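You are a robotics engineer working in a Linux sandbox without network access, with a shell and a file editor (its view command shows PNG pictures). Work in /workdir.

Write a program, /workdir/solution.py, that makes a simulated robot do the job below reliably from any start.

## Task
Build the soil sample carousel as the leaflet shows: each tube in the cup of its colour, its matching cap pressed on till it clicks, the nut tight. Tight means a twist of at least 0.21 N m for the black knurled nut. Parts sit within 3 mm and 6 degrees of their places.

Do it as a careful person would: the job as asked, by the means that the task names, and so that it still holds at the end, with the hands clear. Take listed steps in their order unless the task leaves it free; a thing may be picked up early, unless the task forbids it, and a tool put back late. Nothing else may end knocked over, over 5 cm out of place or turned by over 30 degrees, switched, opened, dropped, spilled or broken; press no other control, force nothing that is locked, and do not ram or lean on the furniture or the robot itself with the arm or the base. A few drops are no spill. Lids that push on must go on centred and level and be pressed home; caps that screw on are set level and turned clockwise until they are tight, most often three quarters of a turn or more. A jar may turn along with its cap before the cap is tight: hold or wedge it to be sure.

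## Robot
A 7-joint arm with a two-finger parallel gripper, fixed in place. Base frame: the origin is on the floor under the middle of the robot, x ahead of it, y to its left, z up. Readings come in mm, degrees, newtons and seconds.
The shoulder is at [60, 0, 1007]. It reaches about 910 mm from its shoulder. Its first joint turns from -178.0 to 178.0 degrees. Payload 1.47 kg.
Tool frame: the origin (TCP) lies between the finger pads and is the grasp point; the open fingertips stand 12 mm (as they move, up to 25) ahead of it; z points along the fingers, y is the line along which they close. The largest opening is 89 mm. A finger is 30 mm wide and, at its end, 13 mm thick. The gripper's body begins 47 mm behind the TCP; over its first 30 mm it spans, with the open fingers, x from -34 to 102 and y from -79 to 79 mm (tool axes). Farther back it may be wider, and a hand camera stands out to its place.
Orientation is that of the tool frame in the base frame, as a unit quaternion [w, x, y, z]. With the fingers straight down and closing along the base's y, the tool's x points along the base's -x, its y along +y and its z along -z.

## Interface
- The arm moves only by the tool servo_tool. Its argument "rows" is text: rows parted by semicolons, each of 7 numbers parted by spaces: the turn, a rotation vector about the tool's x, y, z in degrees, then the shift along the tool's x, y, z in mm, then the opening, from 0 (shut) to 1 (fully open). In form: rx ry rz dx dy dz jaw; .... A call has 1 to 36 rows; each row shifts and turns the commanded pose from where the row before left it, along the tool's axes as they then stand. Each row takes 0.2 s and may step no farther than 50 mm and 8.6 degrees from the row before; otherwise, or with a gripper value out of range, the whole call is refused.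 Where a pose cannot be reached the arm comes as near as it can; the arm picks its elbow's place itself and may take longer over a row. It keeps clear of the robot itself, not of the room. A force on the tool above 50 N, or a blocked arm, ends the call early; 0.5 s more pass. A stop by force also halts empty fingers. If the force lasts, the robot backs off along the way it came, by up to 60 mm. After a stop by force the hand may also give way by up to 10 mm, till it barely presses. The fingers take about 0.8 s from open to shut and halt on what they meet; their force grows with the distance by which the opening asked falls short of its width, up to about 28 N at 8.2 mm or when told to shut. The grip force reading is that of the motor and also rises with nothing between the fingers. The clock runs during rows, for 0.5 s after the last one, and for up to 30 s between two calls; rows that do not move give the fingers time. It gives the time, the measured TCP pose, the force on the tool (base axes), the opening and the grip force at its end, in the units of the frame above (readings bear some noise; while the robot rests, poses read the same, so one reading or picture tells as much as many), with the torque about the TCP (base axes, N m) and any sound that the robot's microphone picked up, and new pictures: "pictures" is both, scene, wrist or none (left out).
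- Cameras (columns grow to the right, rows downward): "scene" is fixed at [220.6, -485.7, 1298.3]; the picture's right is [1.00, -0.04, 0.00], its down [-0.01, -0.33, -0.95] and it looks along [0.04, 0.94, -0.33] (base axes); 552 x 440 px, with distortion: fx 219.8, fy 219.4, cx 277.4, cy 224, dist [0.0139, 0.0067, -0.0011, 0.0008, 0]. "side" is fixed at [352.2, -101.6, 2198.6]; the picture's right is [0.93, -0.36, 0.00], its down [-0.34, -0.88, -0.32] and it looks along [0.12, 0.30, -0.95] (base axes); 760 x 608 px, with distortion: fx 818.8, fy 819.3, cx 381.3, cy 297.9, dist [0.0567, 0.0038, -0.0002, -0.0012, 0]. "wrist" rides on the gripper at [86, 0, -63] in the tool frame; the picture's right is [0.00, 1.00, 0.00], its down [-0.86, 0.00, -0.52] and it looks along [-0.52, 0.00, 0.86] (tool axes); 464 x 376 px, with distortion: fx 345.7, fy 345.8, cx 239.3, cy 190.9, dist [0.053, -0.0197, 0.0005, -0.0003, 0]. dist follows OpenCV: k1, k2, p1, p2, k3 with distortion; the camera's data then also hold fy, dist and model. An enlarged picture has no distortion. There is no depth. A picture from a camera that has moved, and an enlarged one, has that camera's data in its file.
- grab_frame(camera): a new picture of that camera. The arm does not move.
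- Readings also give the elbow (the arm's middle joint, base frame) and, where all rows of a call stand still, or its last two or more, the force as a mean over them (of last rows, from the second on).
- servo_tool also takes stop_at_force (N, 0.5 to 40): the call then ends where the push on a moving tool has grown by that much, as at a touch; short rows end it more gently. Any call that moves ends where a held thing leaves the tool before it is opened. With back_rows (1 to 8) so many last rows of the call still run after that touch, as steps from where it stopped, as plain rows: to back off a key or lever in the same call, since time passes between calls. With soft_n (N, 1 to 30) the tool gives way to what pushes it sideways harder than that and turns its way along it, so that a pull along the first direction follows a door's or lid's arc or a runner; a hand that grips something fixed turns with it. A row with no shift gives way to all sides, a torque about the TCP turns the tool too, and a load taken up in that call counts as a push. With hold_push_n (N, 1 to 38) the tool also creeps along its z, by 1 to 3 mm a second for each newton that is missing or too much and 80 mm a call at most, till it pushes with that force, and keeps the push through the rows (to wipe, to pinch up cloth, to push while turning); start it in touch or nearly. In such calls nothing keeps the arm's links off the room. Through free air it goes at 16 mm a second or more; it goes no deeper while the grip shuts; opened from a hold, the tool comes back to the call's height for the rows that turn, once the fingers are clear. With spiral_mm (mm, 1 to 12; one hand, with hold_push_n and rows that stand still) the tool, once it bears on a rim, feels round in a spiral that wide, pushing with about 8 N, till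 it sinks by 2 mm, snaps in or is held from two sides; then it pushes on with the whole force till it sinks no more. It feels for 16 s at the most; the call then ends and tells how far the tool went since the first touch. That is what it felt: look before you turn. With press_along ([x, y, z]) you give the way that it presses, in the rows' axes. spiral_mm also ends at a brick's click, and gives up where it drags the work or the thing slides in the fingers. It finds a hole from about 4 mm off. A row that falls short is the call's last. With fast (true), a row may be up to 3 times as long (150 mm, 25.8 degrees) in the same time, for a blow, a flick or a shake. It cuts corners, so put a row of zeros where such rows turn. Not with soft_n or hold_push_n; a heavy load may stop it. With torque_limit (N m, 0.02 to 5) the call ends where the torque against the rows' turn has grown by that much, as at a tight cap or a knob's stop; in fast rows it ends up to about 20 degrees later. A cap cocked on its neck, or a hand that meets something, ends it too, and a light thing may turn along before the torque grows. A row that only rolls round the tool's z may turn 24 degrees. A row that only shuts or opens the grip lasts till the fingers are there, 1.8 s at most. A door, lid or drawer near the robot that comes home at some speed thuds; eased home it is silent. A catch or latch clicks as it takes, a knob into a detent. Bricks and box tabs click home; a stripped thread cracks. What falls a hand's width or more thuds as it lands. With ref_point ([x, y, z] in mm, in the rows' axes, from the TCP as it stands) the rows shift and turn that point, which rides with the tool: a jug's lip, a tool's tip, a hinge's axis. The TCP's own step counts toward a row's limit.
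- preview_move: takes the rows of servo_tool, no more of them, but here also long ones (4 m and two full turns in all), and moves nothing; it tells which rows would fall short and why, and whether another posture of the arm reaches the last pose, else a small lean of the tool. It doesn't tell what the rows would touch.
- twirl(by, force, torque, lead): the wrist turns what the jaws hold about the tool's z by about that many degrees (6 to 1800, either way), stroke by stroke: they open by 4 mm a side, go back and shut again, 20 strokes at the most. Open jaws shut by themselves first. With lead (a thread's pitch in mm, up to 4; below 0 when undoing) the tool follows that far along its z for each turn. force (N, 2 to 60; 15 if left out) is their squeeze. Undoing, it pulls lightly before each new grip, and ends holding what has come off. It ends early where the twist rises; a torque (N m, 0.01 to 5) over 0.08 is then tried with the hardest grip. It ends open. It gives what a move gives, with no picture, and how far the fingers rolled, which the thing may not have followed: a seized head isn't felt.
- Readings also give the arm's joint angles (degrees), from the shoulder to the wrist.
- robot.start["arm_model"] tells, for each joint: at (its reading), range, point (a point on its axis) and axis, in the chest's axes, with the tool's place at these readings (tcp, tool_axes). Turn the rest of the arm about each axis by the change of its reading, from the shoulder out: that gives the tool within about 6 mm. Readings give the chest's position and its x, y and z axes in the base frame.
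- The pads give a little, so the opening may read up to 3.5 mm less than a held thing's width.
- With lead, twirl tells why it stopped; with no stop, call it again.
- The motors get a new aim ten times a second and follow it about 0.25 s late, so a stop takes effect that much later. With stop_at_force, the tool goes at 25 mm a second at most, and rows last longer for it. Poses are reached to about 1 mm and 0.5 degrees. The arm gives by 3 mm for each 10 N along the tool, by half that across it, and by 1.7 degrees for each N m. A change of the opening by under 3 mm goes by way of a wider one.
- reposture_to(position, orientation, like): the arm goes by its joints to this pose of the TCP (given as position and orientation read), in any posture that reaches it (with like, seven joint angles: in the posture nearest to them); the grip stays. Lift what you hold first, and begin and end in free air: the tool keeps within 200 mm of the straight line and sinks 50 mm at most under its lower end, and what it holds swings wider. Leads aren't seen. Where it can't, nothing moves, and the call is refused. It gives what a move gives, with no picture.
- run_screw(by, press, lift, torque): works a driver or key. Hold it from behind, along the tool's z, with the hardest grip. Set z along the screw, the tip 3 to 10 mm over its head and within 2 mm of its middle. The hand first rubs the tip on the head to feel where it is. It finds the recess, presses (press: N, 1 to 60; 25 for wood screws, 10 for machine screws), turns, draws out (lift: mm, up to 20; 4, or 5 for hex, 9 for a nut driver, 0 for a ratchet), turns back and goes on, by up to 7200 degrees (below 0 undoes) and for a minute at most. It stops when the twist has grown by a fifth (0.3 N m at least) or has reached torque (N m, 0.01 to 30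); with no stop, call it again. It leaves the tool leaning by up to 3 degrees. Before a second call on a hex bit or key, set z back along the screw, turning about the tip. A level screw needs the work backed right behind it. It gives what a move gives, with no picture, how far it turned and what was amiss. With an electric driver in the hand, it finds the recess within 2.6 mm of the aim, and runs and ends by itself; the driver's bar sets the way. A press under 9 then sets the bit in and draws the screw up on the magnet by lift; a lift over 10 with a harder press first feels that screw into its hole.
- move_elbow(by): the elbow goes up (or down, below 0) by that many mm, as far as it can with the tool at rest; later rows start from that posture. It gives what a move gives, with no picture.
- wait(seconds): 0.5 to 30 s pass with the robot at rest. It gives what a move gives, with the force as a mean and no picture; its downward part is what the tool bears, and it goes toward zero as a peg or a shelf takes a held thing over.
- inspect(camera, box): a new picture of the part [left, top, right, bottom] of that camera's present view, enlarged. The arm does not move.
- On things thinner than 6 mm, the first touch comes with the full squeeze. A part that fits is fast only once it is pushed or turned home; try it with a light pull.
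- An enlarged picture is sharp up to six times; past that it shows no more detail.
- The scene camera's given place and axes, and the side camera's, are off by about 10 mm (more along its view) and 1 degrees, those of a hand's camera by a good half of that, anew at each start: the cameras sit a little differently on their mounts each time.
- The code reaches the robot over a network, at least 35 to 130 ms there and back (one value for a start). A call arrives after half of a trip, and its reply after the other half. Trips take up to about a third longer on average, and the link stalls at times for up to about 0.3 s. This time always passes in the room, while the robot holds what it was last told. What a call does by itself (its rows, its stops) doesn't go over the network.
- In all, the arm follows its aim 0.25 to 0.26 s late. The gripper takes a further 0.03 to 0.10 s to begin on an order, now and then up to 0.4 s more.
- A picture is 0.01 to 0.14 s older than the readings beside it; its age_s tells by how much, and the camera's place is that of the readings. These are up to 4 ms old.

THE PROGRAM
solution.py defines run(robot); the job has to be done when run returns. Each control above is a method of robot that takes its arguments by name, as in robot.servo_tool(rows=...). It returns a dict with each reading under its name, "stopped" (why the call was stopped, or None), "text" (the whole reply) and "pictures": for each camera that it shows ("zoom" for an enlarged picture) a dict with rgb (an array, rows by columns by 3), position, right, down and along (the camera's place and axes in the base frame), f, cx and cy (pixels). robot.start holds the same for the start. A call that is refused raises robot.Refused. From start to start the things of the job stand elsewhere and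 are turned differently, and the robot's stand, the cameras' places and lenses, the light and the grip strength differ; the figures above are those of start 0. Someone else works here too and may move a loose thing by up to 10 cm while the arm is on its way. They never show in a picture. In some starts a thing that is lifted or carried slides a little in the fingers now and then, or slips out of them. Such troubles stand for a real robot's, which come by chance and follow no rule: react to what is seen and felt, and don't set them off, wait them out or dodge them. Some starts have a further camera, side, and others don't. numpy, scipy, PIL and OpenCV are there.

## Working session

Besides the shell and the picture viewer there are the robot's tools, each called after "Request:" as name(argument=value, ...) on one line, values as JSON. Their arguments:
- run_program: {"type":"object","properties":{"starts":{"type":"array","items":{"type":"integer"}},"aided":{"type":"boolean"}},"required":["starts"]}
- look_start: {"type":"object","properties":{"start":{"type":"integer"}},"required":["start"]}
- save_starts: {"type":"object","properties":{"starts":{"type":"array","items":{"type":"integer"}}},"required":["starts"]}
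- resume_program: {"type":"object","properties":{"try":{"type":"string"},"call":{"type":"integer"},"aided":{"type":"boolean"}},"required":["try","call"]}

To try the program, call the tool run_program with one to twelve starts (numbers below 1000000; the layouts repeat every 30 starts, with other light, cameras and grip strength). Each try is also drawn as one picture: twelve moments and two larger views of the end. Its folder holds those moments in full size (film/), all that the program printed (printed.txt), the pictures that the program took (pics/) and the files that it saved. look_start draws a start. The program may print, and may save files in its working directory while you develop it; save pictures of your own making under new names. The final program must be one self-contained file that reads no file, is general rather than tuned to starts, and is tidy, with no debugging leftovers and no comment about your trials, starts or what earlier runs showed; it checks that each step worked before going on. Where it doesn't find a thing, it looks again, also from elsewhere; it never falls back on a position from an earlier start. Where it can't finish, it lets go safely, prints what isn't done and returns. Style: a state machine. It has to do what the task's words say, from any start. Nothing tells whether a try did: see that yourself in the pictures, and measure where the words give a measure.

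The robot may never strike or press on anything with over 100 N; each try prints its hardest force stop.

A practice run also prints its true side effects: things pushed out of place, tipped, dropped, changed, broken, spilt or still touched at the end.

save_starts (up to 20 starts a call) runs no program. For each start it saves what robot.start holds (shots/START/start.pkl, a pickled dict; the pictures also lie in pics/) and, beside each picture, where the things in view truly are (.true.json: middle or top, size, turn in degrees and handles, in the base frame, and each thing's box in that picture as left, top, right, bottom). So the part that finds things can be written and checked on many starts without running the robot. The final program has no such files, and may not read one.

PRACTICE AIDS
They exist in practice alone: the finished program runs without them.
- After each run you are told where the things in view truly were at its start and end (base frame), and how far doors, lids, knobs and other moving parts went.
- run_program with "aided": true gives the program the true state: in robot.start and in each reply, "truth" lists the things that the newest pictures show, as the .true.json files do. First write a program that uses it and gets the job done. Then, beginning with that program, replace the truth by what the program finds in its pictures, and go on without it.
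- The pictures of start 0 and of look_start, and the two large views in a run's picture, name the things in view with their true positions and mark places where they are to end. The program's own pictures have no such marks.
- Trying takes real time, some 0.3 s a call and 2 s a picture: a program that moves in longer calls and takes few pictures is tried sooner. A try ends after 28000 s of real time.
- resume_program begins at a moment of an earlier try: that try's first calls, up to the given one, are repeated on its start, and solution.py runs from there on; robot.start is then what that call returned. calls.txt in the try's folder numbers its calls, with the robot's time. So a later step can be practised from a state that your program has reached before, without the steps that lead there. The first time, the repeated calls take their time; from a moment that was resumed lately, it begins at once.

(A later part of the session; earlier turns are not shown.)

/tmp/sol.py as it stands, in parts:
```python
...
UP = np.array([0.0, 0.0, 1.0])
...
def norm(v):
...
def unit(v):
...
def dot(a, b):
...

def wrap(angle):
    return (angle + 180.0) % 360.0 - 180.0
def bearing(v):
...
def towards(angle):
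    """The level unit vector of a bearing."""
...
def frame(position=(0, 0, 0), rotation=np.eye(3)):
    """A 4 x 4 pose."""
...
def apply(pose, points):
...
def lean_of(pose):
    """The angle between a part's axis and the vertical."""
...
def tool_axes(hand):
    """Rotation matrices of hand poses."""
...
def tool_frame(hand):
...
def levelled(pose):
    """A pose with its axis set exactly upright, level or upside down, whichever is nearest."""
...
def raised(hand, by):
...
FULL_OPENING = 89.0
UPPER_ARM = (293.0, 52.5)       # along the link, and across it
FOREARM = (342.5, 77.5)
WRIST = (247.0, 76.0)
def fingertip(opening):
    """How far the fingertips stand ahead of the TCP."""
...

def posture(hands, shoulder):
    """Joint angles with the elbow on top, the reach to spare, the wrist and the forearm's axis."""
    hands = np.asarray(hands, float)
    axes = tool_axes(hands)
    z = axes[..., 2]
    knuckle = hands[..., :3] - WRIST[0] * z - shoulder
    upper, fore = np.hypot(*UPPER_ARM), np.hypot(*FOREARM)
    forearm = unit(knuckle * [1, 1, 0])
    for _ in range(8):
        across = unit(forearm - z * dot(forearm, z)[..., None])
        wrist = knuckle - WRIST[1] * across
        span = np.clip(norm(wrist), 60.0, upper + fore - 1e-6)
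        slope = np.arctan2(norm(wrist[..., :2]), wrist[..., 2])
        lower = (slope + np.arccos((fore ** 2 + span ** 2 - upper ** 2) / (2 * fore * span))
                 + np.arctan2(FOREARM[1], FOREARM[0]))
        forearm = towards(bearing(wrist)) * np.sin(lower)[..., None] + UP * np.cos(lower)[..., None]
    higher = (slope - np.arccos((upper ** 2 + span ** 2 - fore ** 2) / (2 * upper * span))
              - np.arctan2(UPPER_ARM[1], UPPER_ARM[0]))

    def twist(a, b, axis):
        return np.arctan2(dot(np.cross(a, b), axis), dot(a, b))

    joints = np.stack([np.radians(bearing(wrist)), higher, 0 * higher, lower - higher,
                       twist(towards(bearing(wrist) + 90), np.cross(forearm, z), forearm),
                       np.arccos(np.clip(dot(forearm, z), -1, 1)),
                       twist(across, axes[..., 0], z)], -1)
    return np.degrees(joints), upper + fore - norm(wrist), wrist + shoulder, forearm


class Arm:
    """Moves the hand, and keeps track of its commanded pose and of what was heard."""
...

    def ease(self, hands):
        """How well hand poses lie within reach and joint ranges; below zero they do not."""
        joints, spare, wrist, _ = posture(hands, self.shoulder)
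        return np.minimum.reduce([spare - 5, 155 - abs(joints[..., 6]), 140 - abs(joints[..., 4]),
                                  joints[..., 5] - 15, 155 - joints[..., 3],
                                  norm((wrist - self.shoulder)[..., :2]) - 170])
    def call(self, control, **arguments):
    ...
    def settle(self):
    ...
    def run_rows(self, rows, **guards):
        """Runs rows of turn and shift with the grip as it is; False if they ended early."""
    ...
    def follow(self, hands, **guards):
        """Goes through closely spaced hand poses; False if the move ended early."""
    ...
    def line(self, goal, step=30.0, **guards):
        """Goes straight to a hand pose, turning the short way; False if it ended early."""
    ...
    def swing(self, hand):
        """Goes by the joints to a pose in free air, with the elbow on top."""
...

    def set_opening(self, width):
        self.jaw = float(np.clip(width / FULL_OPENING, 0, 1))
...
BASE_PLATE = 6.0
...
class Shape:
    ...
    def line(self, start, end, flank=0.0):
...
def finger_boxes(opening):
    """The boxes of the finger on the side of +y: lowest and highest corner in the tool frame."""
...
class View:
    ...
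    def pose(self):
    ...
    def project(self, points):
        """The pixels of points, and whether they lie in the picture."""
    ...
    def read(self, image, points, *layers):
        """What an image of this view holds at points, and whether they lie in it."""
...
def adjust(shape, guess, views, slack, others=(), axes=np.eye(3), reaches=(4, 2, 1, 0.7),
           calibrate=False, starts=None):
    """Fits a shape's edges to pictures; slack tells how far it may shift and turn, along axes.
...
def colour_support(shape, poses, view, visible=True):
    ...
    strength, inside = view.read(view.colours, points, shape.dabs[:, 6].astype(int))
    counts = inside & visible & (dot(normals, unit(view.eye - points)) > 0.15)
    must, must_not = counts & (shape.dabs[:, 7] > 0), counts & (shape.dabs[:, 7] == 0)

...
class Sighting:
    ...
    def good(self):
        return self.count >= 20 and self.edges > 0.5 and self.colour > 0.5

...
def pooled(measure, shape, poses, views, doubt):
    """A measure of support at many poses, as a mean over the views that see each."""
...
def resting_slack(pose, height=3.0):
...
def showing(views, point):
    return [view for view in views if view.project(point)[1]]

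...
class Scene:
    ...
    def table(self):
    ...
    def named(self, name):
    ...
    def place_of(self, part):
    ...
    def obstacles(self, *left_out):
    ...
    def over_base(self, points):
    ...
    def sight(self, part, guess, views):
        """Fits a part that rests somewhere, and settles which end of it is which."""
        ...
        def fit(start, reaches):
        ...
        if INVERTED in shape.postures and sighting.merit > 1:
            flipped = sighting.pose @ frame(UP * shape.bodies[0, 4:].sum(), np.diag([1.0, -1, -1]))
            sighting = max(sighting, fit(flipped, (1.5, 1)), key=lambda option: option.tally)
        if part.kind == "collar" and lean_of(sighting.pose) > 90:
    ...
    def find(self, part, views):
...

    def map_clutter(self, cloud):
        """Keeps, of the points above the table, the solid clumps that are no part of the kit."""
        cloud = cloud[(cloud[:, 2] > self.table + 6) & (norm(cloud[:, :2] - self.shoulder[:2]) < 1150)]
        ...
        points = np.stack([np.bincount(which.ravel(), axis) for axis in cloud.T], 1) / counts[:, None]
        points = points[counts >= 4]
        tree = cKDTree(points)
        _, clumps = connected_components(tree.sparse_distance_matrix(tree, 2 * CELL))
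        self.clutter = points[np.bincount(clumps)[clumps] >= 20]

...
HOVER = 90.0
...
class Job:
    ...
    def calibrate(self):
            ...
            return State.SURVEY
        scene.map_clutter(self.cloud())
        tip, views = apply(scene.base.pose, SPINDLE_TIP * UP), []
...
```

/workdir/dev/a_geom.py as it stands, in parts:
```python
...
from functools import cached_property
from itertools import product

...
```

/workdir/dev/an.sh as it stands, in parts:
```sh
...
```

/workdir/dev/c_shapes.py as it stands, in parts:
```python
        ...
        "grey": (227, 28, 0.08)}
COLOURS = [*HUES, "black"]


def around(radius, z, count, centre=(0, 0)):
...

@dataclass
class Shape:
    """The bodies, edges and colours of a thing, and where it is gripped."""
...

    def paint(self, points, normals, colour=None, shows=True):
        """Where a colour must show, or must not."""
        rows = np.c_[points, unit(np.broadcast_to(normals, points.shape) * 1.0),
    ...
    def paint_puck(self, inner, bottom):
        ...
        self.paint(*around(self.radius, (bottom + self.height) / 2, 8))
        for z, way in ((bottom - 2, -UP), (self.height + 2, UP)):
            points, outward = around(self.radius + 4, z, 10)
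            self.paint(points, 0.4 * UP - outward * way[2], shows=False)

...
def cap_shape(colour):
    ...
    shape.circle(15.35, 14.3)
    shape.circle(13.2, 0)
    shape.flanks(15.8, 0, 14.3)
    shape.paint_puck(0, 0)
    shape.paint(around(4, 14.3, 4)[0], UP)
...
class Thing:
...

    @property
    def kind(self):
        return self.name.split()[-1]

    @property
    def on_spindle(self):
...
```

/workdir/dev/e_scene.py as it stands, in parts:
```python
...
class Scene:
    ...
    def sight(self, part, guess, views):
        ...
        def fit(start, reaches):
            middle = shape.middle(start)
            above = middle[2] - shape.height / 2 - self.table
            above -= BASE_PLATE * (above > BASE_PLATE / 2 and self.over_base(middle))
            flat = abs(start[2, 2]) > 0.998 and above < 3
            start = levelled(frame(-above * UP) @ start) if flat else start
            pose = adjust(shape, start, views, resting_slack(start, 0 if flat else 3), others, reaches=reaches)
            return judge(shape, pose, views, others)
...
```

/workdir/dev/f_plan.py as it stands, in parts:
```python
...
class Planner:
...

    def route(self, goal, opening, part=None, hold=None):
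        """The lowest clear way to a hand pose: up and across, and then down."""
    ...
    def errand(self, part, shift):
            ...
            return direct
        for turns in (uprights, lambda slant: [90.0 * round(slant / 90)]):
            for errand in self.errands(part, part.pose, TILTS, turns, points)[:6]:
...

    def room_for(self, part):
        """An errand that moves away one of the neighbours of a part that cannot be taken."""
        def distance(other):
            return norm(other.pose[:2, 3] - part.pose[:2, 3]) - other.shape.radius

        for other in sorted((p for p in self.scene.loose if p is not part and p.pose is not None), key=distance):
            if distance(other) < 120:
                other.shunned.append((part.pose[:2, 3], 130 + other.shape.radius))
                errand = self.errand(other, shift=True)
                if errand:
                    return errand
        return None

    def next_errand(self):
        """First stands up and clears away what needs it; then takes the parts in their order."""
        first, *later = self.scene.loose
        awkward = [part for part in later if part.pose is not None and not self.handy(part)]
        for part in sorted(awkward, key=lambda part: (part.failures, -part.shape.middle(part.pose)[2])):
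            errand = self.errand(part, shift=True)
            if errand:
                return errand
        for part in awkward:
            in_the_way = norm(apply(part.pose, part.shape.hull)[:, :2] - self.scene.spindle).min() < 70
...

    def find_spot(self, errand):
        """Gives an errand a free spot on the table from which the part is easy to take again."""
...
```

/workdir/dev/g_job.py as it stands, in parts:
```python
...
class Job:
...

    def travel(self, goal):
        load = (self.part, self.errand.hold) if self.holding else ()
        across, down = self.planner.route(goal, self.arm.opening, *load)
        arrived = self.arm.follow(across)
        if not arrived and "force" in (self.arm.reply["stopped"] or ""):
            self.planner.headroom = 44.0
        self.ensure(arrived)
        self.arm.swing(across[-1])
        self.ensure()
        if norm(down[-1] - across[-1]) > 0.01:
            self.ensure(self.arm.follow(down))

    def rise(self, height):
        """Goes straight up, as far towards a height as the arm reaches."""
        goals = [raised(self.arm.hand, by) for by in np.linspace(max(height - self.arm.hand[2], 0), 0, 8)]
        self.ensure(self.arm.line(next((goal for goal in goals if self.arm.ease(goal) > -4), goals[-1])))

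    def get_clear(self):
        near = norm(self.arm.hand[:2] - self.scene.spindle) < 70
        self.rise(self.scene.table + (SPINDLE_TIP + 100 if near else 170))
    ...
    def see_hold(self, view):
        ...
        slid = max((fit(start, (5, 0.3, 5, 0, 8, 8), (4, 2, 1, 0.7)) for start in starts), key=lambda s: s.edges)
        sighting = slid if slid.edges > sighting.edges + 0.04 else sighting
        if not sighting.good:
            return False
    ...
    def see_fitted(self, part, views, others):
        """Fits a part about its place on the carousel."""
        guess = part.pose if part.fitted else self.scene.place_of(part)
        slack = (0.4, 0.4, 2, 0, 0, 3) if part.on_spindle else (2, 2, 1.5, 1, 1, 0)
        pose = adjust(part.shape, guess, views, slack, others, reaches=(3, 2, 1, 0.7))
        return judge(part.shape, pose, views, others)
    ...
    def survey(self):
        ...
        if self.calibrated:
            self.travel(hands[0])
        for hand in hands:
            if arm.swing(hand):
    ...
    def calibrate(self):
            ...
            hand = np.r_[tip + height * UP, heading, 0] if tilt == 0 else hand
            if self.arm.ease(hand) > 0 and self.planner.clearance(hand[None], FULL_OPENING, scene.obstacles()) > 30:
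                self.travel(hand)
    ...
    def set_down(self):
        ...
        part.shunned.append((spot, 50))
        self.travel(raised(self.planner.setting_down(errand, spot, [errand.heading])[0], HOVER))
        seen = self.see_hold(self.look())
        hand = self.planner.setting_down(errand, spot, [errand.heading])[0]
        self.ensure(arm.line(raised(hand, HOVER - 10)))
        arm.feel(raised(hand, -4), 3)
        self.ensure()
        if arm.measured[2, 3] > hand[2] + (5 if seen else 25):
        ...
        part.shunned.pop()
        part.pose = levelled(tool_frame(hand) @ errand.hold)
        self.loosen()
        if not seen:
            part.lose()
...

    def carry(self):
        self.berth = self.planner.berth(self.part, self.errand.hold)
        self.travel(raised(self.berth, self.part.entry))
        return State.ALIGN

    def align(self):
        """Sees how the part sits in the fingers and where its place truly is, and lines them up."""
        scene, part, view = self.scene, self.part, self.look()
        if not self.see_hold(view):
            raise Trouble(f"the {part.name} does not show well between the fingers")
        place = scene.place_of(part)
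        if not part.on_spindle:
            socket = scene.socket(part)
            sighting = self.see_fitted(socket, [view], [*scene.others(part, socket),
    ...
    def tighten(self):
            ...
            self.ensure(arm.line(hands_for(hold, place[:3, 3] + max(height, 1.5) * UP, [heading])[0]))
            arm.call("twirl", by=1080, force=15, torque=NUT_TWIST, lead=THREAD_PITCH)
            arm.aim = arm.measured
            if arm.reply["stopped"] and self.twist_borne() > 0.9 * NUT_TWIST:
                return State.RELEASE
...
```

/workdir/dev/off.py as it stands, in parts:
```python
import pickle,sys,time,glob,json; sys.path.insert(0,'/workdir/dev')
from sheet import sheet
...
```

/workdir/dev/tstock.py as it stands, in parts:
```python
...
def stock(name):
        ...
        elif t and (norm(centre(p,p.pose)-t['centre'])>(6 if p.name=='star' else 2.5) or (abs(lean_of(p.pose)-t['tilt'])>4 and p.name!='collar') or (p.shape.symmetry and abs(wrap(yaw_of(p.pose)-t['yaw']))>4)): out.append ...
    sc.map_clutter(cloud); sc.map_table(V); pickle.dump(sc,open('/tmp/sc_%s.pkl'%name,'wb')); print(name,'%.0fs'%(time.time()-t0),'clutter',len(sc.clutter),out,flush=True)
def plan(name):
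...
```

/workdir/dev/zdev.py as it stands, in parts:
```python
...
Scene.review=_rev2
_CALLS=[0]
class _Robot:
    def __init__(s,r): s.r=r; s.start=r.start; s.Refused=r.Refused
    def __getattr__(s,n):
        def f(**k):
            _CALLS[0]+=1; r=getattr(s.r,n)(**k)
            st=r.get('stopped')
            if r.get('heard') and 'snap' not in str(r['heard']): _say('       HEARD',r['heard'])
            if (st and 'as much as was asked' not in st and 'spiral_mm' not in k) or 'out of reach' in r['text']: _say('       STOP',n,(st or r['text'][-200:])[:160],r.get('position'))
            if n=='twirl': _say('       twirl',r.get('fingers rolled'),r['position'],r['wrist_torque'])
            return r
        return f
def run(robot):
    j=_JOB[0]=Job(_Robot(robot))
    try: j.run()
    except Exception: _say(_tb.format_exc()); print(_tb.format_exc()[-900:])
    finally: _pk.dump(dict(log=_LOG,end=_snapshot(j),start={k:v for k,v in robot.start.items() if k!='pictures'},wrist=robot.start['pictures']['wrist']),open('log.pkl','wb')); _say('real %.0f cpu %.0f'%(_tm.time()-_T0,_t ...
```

View /workdir/pics/t.png

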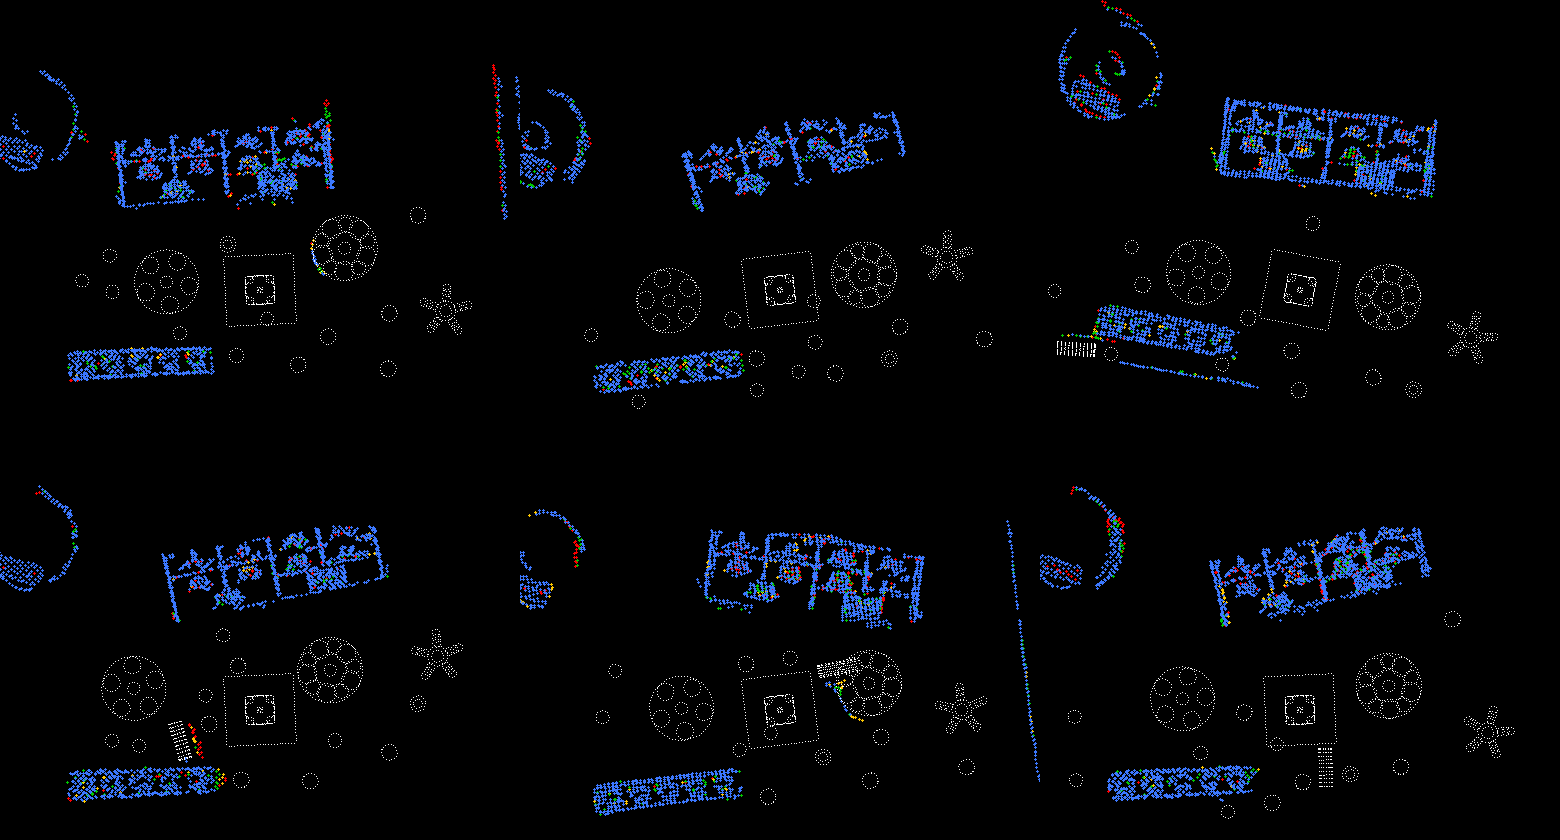

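```bash
cd /workdir/dev && cat ed.py && cat > /tmp/e.py <<'E'
import sys; sys.path.insert(0,'/workdir/dev')
from ed import *
# ---- arm
redef('b','posture','''def posture(hands, shoulder):
    """Joint angles with the elbow on top, the reach to spare, the wrist and the forearm's axis."""
    hands = np.asarray(hands, float)
    axes = tool_axes(hands)
    z = axes[..., 2]
    knuckle = hands[..., :3] - WRIST[0] * z - shoulder
    upper, fore = np.hypot(*UPPER_ARM), np.hypot(*FOREARM)
    forearm, outward = unit(knuckle * [1, 1, 0]), unit(square_to(z, knuckle))
    for _ in range(8):
        across = square_to(z, forearm)
        across = unit(across + outward * np.maximum(1 - 2 * norm(across), 0)[..., None])
        wrist = knuckle - WRIST[1] * across
        span = np.clip(norm(wrist), 60.0, upper + fore - 1e-6)
        slope = np.arctan2(norm(wrist[..., :2]), wrist[..., 2])
        lower = (slope + np.arccos((fore ** 2 + span ** 2 - upper ** 2) / (2 * fore * span))
                 + np.arctan2(FOREARM[1], FOREARM[0]))
        forearm = towards(bearing(wrist)) * np.sin(lower)[..., None] + UP * np.cos(lower)[..., None]
    higher = (slope - np.arccos((upper ** 2 + span ** 2 - fore ** 2) / (2 * upper * span))
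              - np.arctan2(UPPER_ARM[1], UPPER_ARM[0]))

    def twist(a, b, axis):
        return np.arctan2(dot(np.cross(a, b), axis), dot(a, b))

    joints = np.stack([np.radians(bearing(wrist)), higher, 0 * higher, lower - higher,
                       twist(towards(bearing(wrist) + 90), np.cross(across, z), forearm),
                       np.arctan2(dot(forearm, across), dot(forearm, z)),
                       twist(across, axes[..., 0], z)], -1)
    return np.degrees(joints), upper + fore - norm(wrist), wrist + shoulder, forearm
''')
sub('a','''def wrap(angle):''','''def square_to(axis, v):
    """The part of a vector that is square to a unit axis."""
    return v - axis * dot(axis, v)[..., None]


def wrap(angle):''')
sub('b','''        return np.minimum.reduce([spare - 5, 155 - abs(joints[..., 6]), 140 - abs(joints[..., 4]),
                                  joints[..., 5] - 15, 155 - joints[..., 3],''','''        return np.minimum.reduce([spare - 5, 163 - abs(joints[..., 6]), 140 - abs(joints[..., 4]),
                                  0.6 * (joints[..., 5] + 8), 160 - joints[..., 3],''')
sub('b','''    def ease(self, hands):''','''    @property
    def joints(self):
        return np.array(self.reply["joint angles"])

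    def ease(self, hands):''')
sub('b','''    def set_opening(self, width):''','''    def glide(self, hands):
        """Follows poses through free air, and sets the elbow back on top wherever it has strayed."""
        while len(hands):
            arrived, last = self.follow(hands[:8]), len(hands[:8]) - 1
            if self.reply["stopped"]:
                return False
            if not arrived:
                last = np.argmin([abs(tool_frame(hand) - self.aim).clip(max=1e3).sum(0) @ [30, 30, 30, 1]
                                  for hand in hands[:8]])
            strayed = abs(self.joints - posture(hands[last], self.shoulder)[0]).max()
            if not arrived or strayed > (20 if len(hands) > 8 else 6):
                if not self.swing(hands[last]) and (self.reply["stopped"] or not arrived):
                    return False
            hands = hands[last + 1:]
        return True

    def twirl(self, **arguments):
        """Turns what is between the fingers and unwinds the wrist; True if the twist ended it."""
        wrist = self.joints[6]
        stopped = self.call("twirl", **arguments)["stopped"]
        self.run_rows([[0, 0, (wrist - self.joints[6]) / 16, 0, 0, 0]] * 16)
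        self.aim = self.measured
        return bool(stopped)

    def set_opening(self, width):''')
sub('b',"abs(tool_frame(hand) - self.aim).clip(max=1e3).sum(0) @ [30, 30, 30, 1]\n                                  for hand in hands[:8]])","norm((tool_frame(hand) - self.aim).T) @ [50, 50, 50, 1] for hand in hands[:8]])")
# ---- shapes
sub('c','''    def paint(self, points, normals, colour=None, shows=True):
        """Where a colour must show, or must not."""''','''    def paint(self, points, normals, colour=None, shows=SHOWS):
        """Where a colour must show, or must not."""''')
sub('c','''COLOURS = [*HUES, "black"]
''','''COLOURS = [*HUES, "black"]
SHOWS, LACKS, BESIDE = 1, 0, -1     # a colour at a point; beside the outline it lacks, seen from either end
''')
sub('c','''        for z, way in ((bottom - 2, -UP), (self.height + 2, UP)):
            points, outward = around(self.radius + 4, z, 10)
            self.paint(points, 0.4 * UP - outward * way[2], shows=False)''','''        for z, way in ((bottom - 2, -1), (self.height + 2, 1)):
            points, outward = around(self.radius + 4, z, 10)
            self.paint(points, 0.4 * UP - outward * way, shows=BESIDE)''')
s=open('/workdir/dev/c_shapes.py').read().replace('shows=False','shows=LACKS'); open('/workdir/dev/c_shapes.py','w').write(s)
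sub('c','''    shape.circle(13.2, 0)
''','''    shape.circle(13.2, 0)
    shape.circle(13.2, 7.7)
''')
# ---- sight
sub('d','''    counts = inside & visible & (dot(normals, unit(view.eye - points)) > 0.15)
    must, must_not = counts & (shape.dabs[:, 7] > 0), counts & (shape.dabs[:, 7] == 0)''','''    rays, shows = unit(view.eye - points), shape.dabs[:, 7]
    from_below = (shows == BESIDE) & (dot(rays, poses[..., None, :3, 2]) < 0)
    counts = inside & visible & (dot(normals, rays) * np.where(from_below, -1, 1) > 0.15)
    must, must_not = counts & (shows == SHOWS), counts & (shows != SHOWS)''')
sub('d','''        return self.count >= 20 and self.edges > 0.5 and self.colour > 0.5''','''        return self.count >= 20 and self.edges > 0.5 and self.colour > (0.2 if self.edges > 0.85 else 0.5)''')
# ---- scene
sub('e','''    return [view for view in views if view.project(point)[1]]''','''    """The views that have a point in the picture and look down on it."""
    return [view for view in views if view.project(point)[1] and unit(view.eye - point)[2] > 0.4]''')
sub('e','''            flipped = sighting.pose @ frame(UP * shape.bodies[0, 4:].sum(), np.diag([1.0, -1, -1]))
            sighting = max(sighting, fit(flipped, (1.5, 1)), key=lambda option: option.tally)''','''            flips = np.array([sighting.pose @ frame(UP * (shape.height + shift), np.diag([1.0, -1, -1]))
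                              for shift in np.linspace(-0.3, 0.3, 19) * shape.height])
            flipped = flips[pooled(edge_support, shape, flips, views, 25).argmax()]
            sighting = max(sighting, fit(flipped, (3, 2, 1, 0.7)), key=lambda option: option.tally)''')
sub('e','''    def map_clutter(self, cloud):
        """Keeps, of the points above the table, the solid clumps that are no part of the kit."""''','''    def map_clutter(self, cloud, views):
        """Keeps, of the points above the table, the clumps that all views bear out and no part explains."""''')
sub('e','''        points = points[counts >= 4]
''','''        points = points[counts >= 4]
        edges, inside = np.array([view.read(norm(view.directions), points) for view in views]).transpose(1, 0, 2)
        points = points[(inside * (edges < 0.15)).sum(0) <= 0.15 * inside.sum(0)]
''')
sub('g','scene.map_clutter(self.cloud())','scene.map_clutter(self.cloud(), self.views)',2)
s=open('/workdir/dev/tstock.py').read().replace('map_clutter(cloud)','map_clutter(cloud,V)'); open('/workdir/dev/tstock.py','w').write(s)
E
python /tmp/e.py && cat > /tmp/a.py <<'E'
import sys; sys.path.insert(0,'/workdir/dev')
from off import *
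sh=np.array([60,0,1007.])
for h in ([429,265,771,44,20],[429,265,771,224,-20],[429,265,771,44,34],[429,265,771,30,34],[429,265,771,60,27],[432,268,775,44,0],[499,467,960,250,-10],[500,0,800,100,-70],[500,0,800,180,-70],[600,0,800,0,-70]):
    j,s,w,f=posture(np.array(h,float),sh); print(h,rr(j,0),rr(s),rr(w,0))
for name,pn,idx in (('016_start2','blue cap',(82,83,86,90,94,98)),('016_start18','purple cap',(186,187)),('016_start13','green tube',(100,101))):
    R=Run(name)
    for i in idx:
        sc=R.scene(i); p=sc.named(pn); s=sc.sight(p,p.pose,[R.view(i)]); print(name,i,'%.2f %.2f %d lean %.0f'%(s.edges,s.colour,s.count,lean_of(s.pose)),rr(p.shape.middle(s.pose)-R.L[i]['truth'][pn]['centre']),rr(bearing(s.pose[:3,2])))
E
export OMP_NUM_THREADS=1 OPENBLAS_NUM_THREADS=1; python /tmp/a.py
```

```text
import re,glob
def sub(mod,old,new,count=1):
    p=glob.glob('/workdir/dev/%s_*.py'%mod)[0]; s=open(p).read()
    assert s.count(old)>=1,('missing',old[:70]); assert count!=1 or s.count(old)==1,('many',old[:70])
    open(p,'w').write(s.replace(old,new))
def redef(mod,name,new):
    """replace a def/class (with decorators) by name; name may be Class.method"""
    import ast
    p=glob.glob('/workdir/dev/%s_*.py'%mod)[0]; s=open(p).read(); L=s.split('\n'); node=ast.parse(s)
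    for n in name.split('.'): node=next(x for x in node.body if getattr(x,'name',None)==n)
    a=min([node.lineno]+[d.lineno for d in node.decorator_list])-1; b=node.end_lineno
    if not new.strip():
        while a>0 and not L[a-1].strip(): a-=1
    L[a:b]=new.strip('\n').split('\n') if new.strip() else []
    open(p,'w').write('\n'.join(L))
[429, 265, 771, 44, 20] [35.0, 14.0, 0.0, 148.0, 6.0, -1.0, 165.0] 347.9 [305.0, 172.0, 978.0]
[429, 265, 771, 224, -20] [35.0, 14.0, 0.0, 148.0, 6.0, -1.0, -15.0] 347.9 [305.0, 172.0, 978.0]
[429, 265, 771, 44, 34] [35.0, 17.0, 0.0, 132.0, 168.0, 4.0, 5.0] 269.7 [371.0, 217.0, 1018.0]
[429, 265, 771, 30, 34] [36.0, 17.0, 0.0, 132.0, -172.0, 3.0, -3.0] 269.5 [366.0, 224.0, 1018.0]
[429, 265, 771, 60, 27] [36.0, 14.0, 0.0, 149.0, 39.0, 1.0, 119.0] 352.2 [299.0, 173.0, 974.0]
[432, 268, 775, 44, 0] [36.0, 17.0, 0.0, 131.0, 0.0, 32.0, 172.0] 266.0 [370.0, 224.0, 1022.0]
[499, 467, 960, 250, -10] [45.0, 27.0, 0.0, 84.0, 5.0, 60.0, -27.0] 90.7 [429.0, 375.0, 1191.0]
[500, 0, 800, 100, -70] [28.0, 33.0, 0.0, 121.0, -65.0, 80.0, 155.0] 222.3 [432.0, 200.0, 949.0]
[500, 0, 800, 180, -70] [0.0, 11.0, 0.0, 161.0, -180.0, 62.0, 180.0] 409.4 [294.0, 0.0, 956.0]
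[600, 0, 800, 0, -70] [0.0, 84.0, 0.0, 23.0, -0.0, 143.0, 180.0] -99.0 [806.0, 0.0, 956.0]
016_start2 82 0.88 0.97 113 lean 180 [-0.0, 0.3, -0.3] 0.0
016_start2 83 0.91 0.97 115 lean 180 [0.4, -0.2, -0.3] 0.0
016_start2 86 0.89 0.97 114 lean 180 [0.3, 0.3, -0.3] 0.0
016_start2 90 0.81 0.97 113 lean 180 [0.5, -1.1, -0.3] 0.0
016_start2 94 0.88 0.97 112 lean 180 [0.5, -0.5, -0.3] 0.0
016_start2 98 0.88 0.97 113 lean 180 [0.4, 0.4, -0.3] 0.0
016_start18 186 0.98 0.97 113 lean 180 [-0.0, 0.3, 0.1] 0.0
016_start18 187 0.93 0.88 114 lean 180 [-0.4, 0.4, 0.1] 0.0
016_start13 100 0.93 0.99 128 lean 90 [0.7, 2.3, -2.8] 86.6
016_start13 101 0.96 0.99 129 lean 90 [0.7, 1.6, -2.9] 86.6
```

```bash
cd /workdir/dev && cat > /tmp/e.py <<'E'
import sys; sys.path.insert(0,'/workdir/dev')
from ed import *
sub('b','163 - abs','167 - abs')
sub('e','''            middle = shape.middle(start)
            above = middle[2] - shape.height / 2 - self.table
            above -= BASE_PLATE * (above > BASE_PLATE / 2 and self.over_base(middle))
            flat = abs(start[2, 2]) > 0.998 and above < 3
            start = levelled(frame(-above * UP) @ start) if flat else start
            pose = adjust(shape, start, views, resting_slack(start, 0 if flat else 3), others, reaches=reaches)''','''            middle, lying = shape.middle(start), abs(start[2, 2]) < 0.06
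            above = middle[2] - (shape.radius if lying else shape.height / 2) - self.table
            above -= BASE_PLATE * (above > BASE_PLATE / 2 and self.over_base(middle))
            flat = (lying or abs(start[2, 2]) > 0.998) and above < 3
            start = levelled(frame(-above * UP) @ start) if flat else start
            slack = resting_slack(start, 0.7 * lying if flat else 3)
            pose = adjust(shape, start, views, slack, others, reaches=reaches)''')
redef('f','Planner.room_for','''
    def room_for(self, part):
        """An errand that moves away a neighbour which keeps a part from being taken."""
        scene, width = self.scene, part.shape.grip_width + GRIP_PLAY
        neighbours = [other for other in scene.loose if other is not part and other.pose is not None]
        for turns in (uprights, alike):
            for errand in self.errands(part, part.pose, TILTS, turns, scene.obstacles(*scene.loose))[:3]:
                for other in neighbours:
                    if self.fitness(errand.pick[None], width, apply(other.pose, other.shape.hull))[0] < 1:
                        other.shunned.append((part.pose[:2, 3], 130 + other.shape.radius))
                        shift = self.errand(other, shift=True)
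                        if shift:
                            return shift
        return None
''')
redef('f','Planner.next_errand','''
    def next_errand(self):
        """First stands up and clears away what needs it; then takes the parts in their order."""
        first, *later = self.scene.loose
        awkward = sorted((part for part in later if part.pose is not None and not self.handy(part)),
                         key=lambda part: (part.failures, -part.shape.middle(part.pose)[2]))
        options = chain((self.errand(part, shift=True) for part in awkward), map(self.room_for, awkward))
        return next(filter(None, options), None) or self.errand(first, shift=False) or self.room_for(first)
''')
sub('a','from itertools import product','from itertools import chain, product')
sub('f','for turns in (uprights, lambda slant: [90.0 * round(slant / 90)]):','for turns in (uprights, alike):')
sub('f','''@dataclass
class Errand:''','''def alike(slant):
    """The slant with which a part rests as it does now."""
    return [90.0 * round(slant / 90)]


@dataclass
class Errand:''')
sub('f','''    def find_spot(self, errand):''','''    def grounded(self, hand, part, hold):
        """A hand pose raised or lowered till the hand or its load touches the table."""
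        corners = [corner for box in (*HAND_BOXES, *finger_boxes(0)[1:]) for corner in product(*box.T)]
        tip = fingertip(part.shape.grip_width)
        points = np.vstack([corners, [[-15, 0, tip], [15, 0, tip]], apply(hold, part.shape.hull)])
        return raised(hand, self.scene.table - apply(tool_frame(hand), points)[:, 2].min())

    def find_spot(self, errand):''')
redef('g','Job.travel','''
    def travel(self, goal):
        load = (self.part, self.errand.hold) if self.holding else ()
        across, down = self.planner.route(goal, self.arm.opening, *load)
        arrived = self.arm.glide(across)
        if not arrived and "force" in (self.arm.reply["stopped"] or ""):
            self.planner.headroom = 44.0
        self.ensure(arrived)
        if norm(down[-1] - across[-1]) > 0.01:
            self.ensure(self.arm.follow(down))
''')
redef('g','Job.rise','''
    def rise(self, height):
        """Goes straight up, as far towards a height as the arm reaches."""
        goals = [raised(self.arm.hand, by) for by in np.linspace(max(height - self.arm.hand[2], 0), 0, 8)]
        self.arm.line(next((goal for goal in goals if self.arm.ease(goal) > -4), goals[-1]))
        self.ensure(not self.arm.reply["stopped"])
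''')
sub('g','''            self.travel(hands[0])
''','''            azimuth = bearing(arm.hand[:3] - arm.shoulder)
            self.travel(np.r_[arm.shoulder + 450 * towards(azimuth) + 120 * UP, azimuth + 180, 0])
''')
sub('g','''        sighting = slid if slid.edges > sighting.edges + 0.04 else sighting
''','''        far = norm(shape.middle(slid.pose) - shape.middle(sighting.pose)) > 2.5 or slid.pose[:3, 2] @ axis < 0.996
        sighting = slid if far and slid.edges > sighting.edges + 0.04 else sighting
''')
sub('g','''        guess = part.pose if part.fitted else self.scene.place_of(part)
        slack = (0.4, 0.4, 2, 0, 0, 3) if part.on_spindle else (2, 2, 1.5, 1, 1, 0)
        pose = adjust(part.shape, guess, views, slack, others, reaches=(3, 2, 1, 0.7))''','''        height = 0.2 if part.fitted else 1.5
        slack = (0.4, 0.4, height, 0, 0, 3) if part.on_spindle else (2, 2, height, 1, 1, 0)
        pose = adjust(part.shape, self.scene.place_of(part), views, slack, others, reaches=(3, 2, 1, 0.7))''')
sub('g','''        self.travel(raised(self.planner.setting_down(errand, spot, [errand.heading])[0], HOVER))
        seen = self.see_hold(self.look())
        hand = self.planner.setting_down(errand, spot, [errand.heading])[0]
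        self.ensure''','''        self.travel(raised(self.planner.setting_down(errand, spot, [errand.heading])[0], HOVER))
        seen = self.see_hold(self.look())
        hand = self.planner.setting_down(errand, spot, [errand.heading])[0]
        hand[4] = np.clip(hand[4], max(arm.hand[4] - 15, -74), arm.hand[4] + 15)
        hand = self.planner.grounded(hand, part, errand.hold)
        self.ensure''')
sub('g','''        part.pose = levelled(tool_frame(hand) @ errand.hold)
        self.loosen()
        if not seen:''','''        pose = tool_frame(hand) @ errand.hold
        part.pose = levelled(pose)
        self.loosen()
        if not seen or pose[:3, 2] @ part.pose[:3, 2] < 0.99:''')
redef('g','Job.carry','''
    def carry(self):
        """Brings the part low over the table to the carousel, and only there lifts it over its place."""
        part, hand, spindle = self.part, self.arm.hand, self.scene.spindle
        self.berth = self.planner.berth(part, self.errand.hold)
        distance = part.shape.radius + 130
        if norm(hand[:2] - spindle) > distance + 30:
            gate = np.r_[spindle + distance * unit(hand[:2] - spindle), hand[2], self.berth[3:]]
            if self.planner.is_free(gate, self.arm.opening, part, self.errand.hold):
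                self.travel(gate)
        self.travel(raised(self.berth, part.entry))
        return State.ALIGN
''')
sub('f','''    def route(self, goal,''','''    def is_free(self, hand, opening, part=None, hold=None):
        """Whether a hand pose is in easy reach, with room all round."""
        load = None if part is None else apply(hold, part.shape.hull)
        return (self.arm.ease(hand) > 0
                and self.clearance(hand[None], opening, self.scene.obstacles(part), load)[0] > 25)

    def route(self, goal,''')
sub('g','''if self.arm.ease(hand) > 0 and self.planner.clearance(hand[None], FULL_OPENING, scene.obstacles()) > 30:''','''if self.planner.is_free(hand, FULL_OPENING):''')
sub('g','''            arm.call("twirl", by=1080, force=15, torque=NUT_TWIST, lead=THREAD_PITCH)
            arm.aim = arm.measured
            if arm.reply["stopped"] and self.twist_borne() > 0.9 * NUT_TWIST:''','''            resists = arm.twirl(by=1080, force=15, torque=NUT_TWIST, lead=THREAD_PITCH)
            if resists and self.twist_borne() > 0.9 * NUT_TWIST:''')
s=open('/workdir/dev/zdev.py').read()
s=s.replace("""(st or r['text'][-200:])[:160],r.get('position'))""","""(st or r['text'][max(r['text'].find('out of reach')-30,0):].split('\\n')[0])[:160],r.get('position'),_r(r['joint angles'],0))""")
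s=s.replace("_CALLS=[0]\n",'''_CALLS=[0]
_swing=Arm.swing
def _swing2(self,hand):
    d=self.joints-posture(hand,self.shoulder)[0]; ok=_swing(self,hand)
    if _JOB[0].state_name!='survey' and (abs(d).max()>50 or not ok): _say('       SWING',ok,_r(hand,0),'strayed',_r(d,0))
    return ok
Arm.swing=_swing2
# ---- fault injection: the program is not told
DROP=0.0
_rng=np.random.default_rng(); _glide=Arm.glide; _DROPS={}
def _glide2(self,hands):
    j=_JOB[0]
    if j.holding and j.state_name in('carry','set_down') and _DROPS.get(j.part.name,0)<1 and _rng.random()<DROP*{'nut':2.5,'star':2,'plate':1.5,'collar':2}.get(j.part.kind,1):
        _DROPS[j.part.name]=1; k=_rng.integers(1,len(hands)+1)
        if not _glide(self,hands[:k]): return False
        rest=hands[k:k+3]; self.jaw=min((j.part.shape.grip_width+12)/89,1); _say('       INJECT drop',j.part.name,_r(self.hand,0))
        self.follow(rest) if len(rest) else self.run_rows([[0]*6]*2)
        self.settle(); self.set_opening(0); return False
    return _glide(self,hands)
Arm.glide=_glide2
''')
s=s.replace("def run(robot):\n","def run(robot):\n    globals()['_rng']=np.random.default_rng(int(abs(sum(robot.start['position']))*10)+int(robot.start['pictures']['wrist']['rgb'].sum()%9973))\n")
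open('/workdir/dev/zdev.py','w').write(s)
s=open('/workdir/dev/an.sh').read().replace('|PRESS|','|INJECT|SWING|'); open('/workdir/dev/an.sh','w').write(s)
E
python /tmp/e.py && cd /workdir && sh dev/build.sh dev && python -c "import solution" && cd dev && export OMP_NUM_THREADS=1 OPENBLAS_NUM_THREADS=1 && time python tstock.py sp 016_start15 016_start18 016_start13 016_start16
```

```text
2150 ../solution.py
016_start15 70s clutter 2966 []
016_start18 109s clutter 2642 []
016_start13 84s clutter 4476 ['yellow tube err[0.6, 0.5, -3.1] lean82/82']
016_start16 58s clutter 3597 []
016_start15 12s yellow tube t0 m13, purple cap t0 m13, red cap t0 m12, blue tube t20 m0, green tube t-10 m11, green cap t-34 m11
016_start18 13s purple tube t-20 m13, red tube t0 m10, red tube t20 m10, yellow cap t-10 m10, purple cap t-10 m2, star t-20 m11
016_start13 5s yellow tube t10 m4
016_start16 9s blue tube t20 m14, yellow cap t-10 m11, green cap t-10 m11, purple cap t20 m11, red cap t-10 m10
real	3m11.774s
user	5m55.733s
sys	0m2.940s
```

```bash
cd /workdir/dev && cat > /tmp/e.py <<'E'
import sys; sys.path.insert(0,'/workdir/dev')
from ed import *
sub('e','''            pose = adjust(shape, start, views, slack, others, reaches=reaches)
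''','''            pose = adjust(shape, start, views, slack, others, reaches=reaches)
            if flat and abs(pose[2, 2] - start[2, 2]) > 0.07:
                return fit(pose, reaches)
''')
E
python /tmp/e.py; sed -i 's/^DROP=.*/DROP=0.2/' zdev.py; cd ..; sh dev/build.sh dev; python -c "import solution"
```

```text
2152 ../solution.py
```

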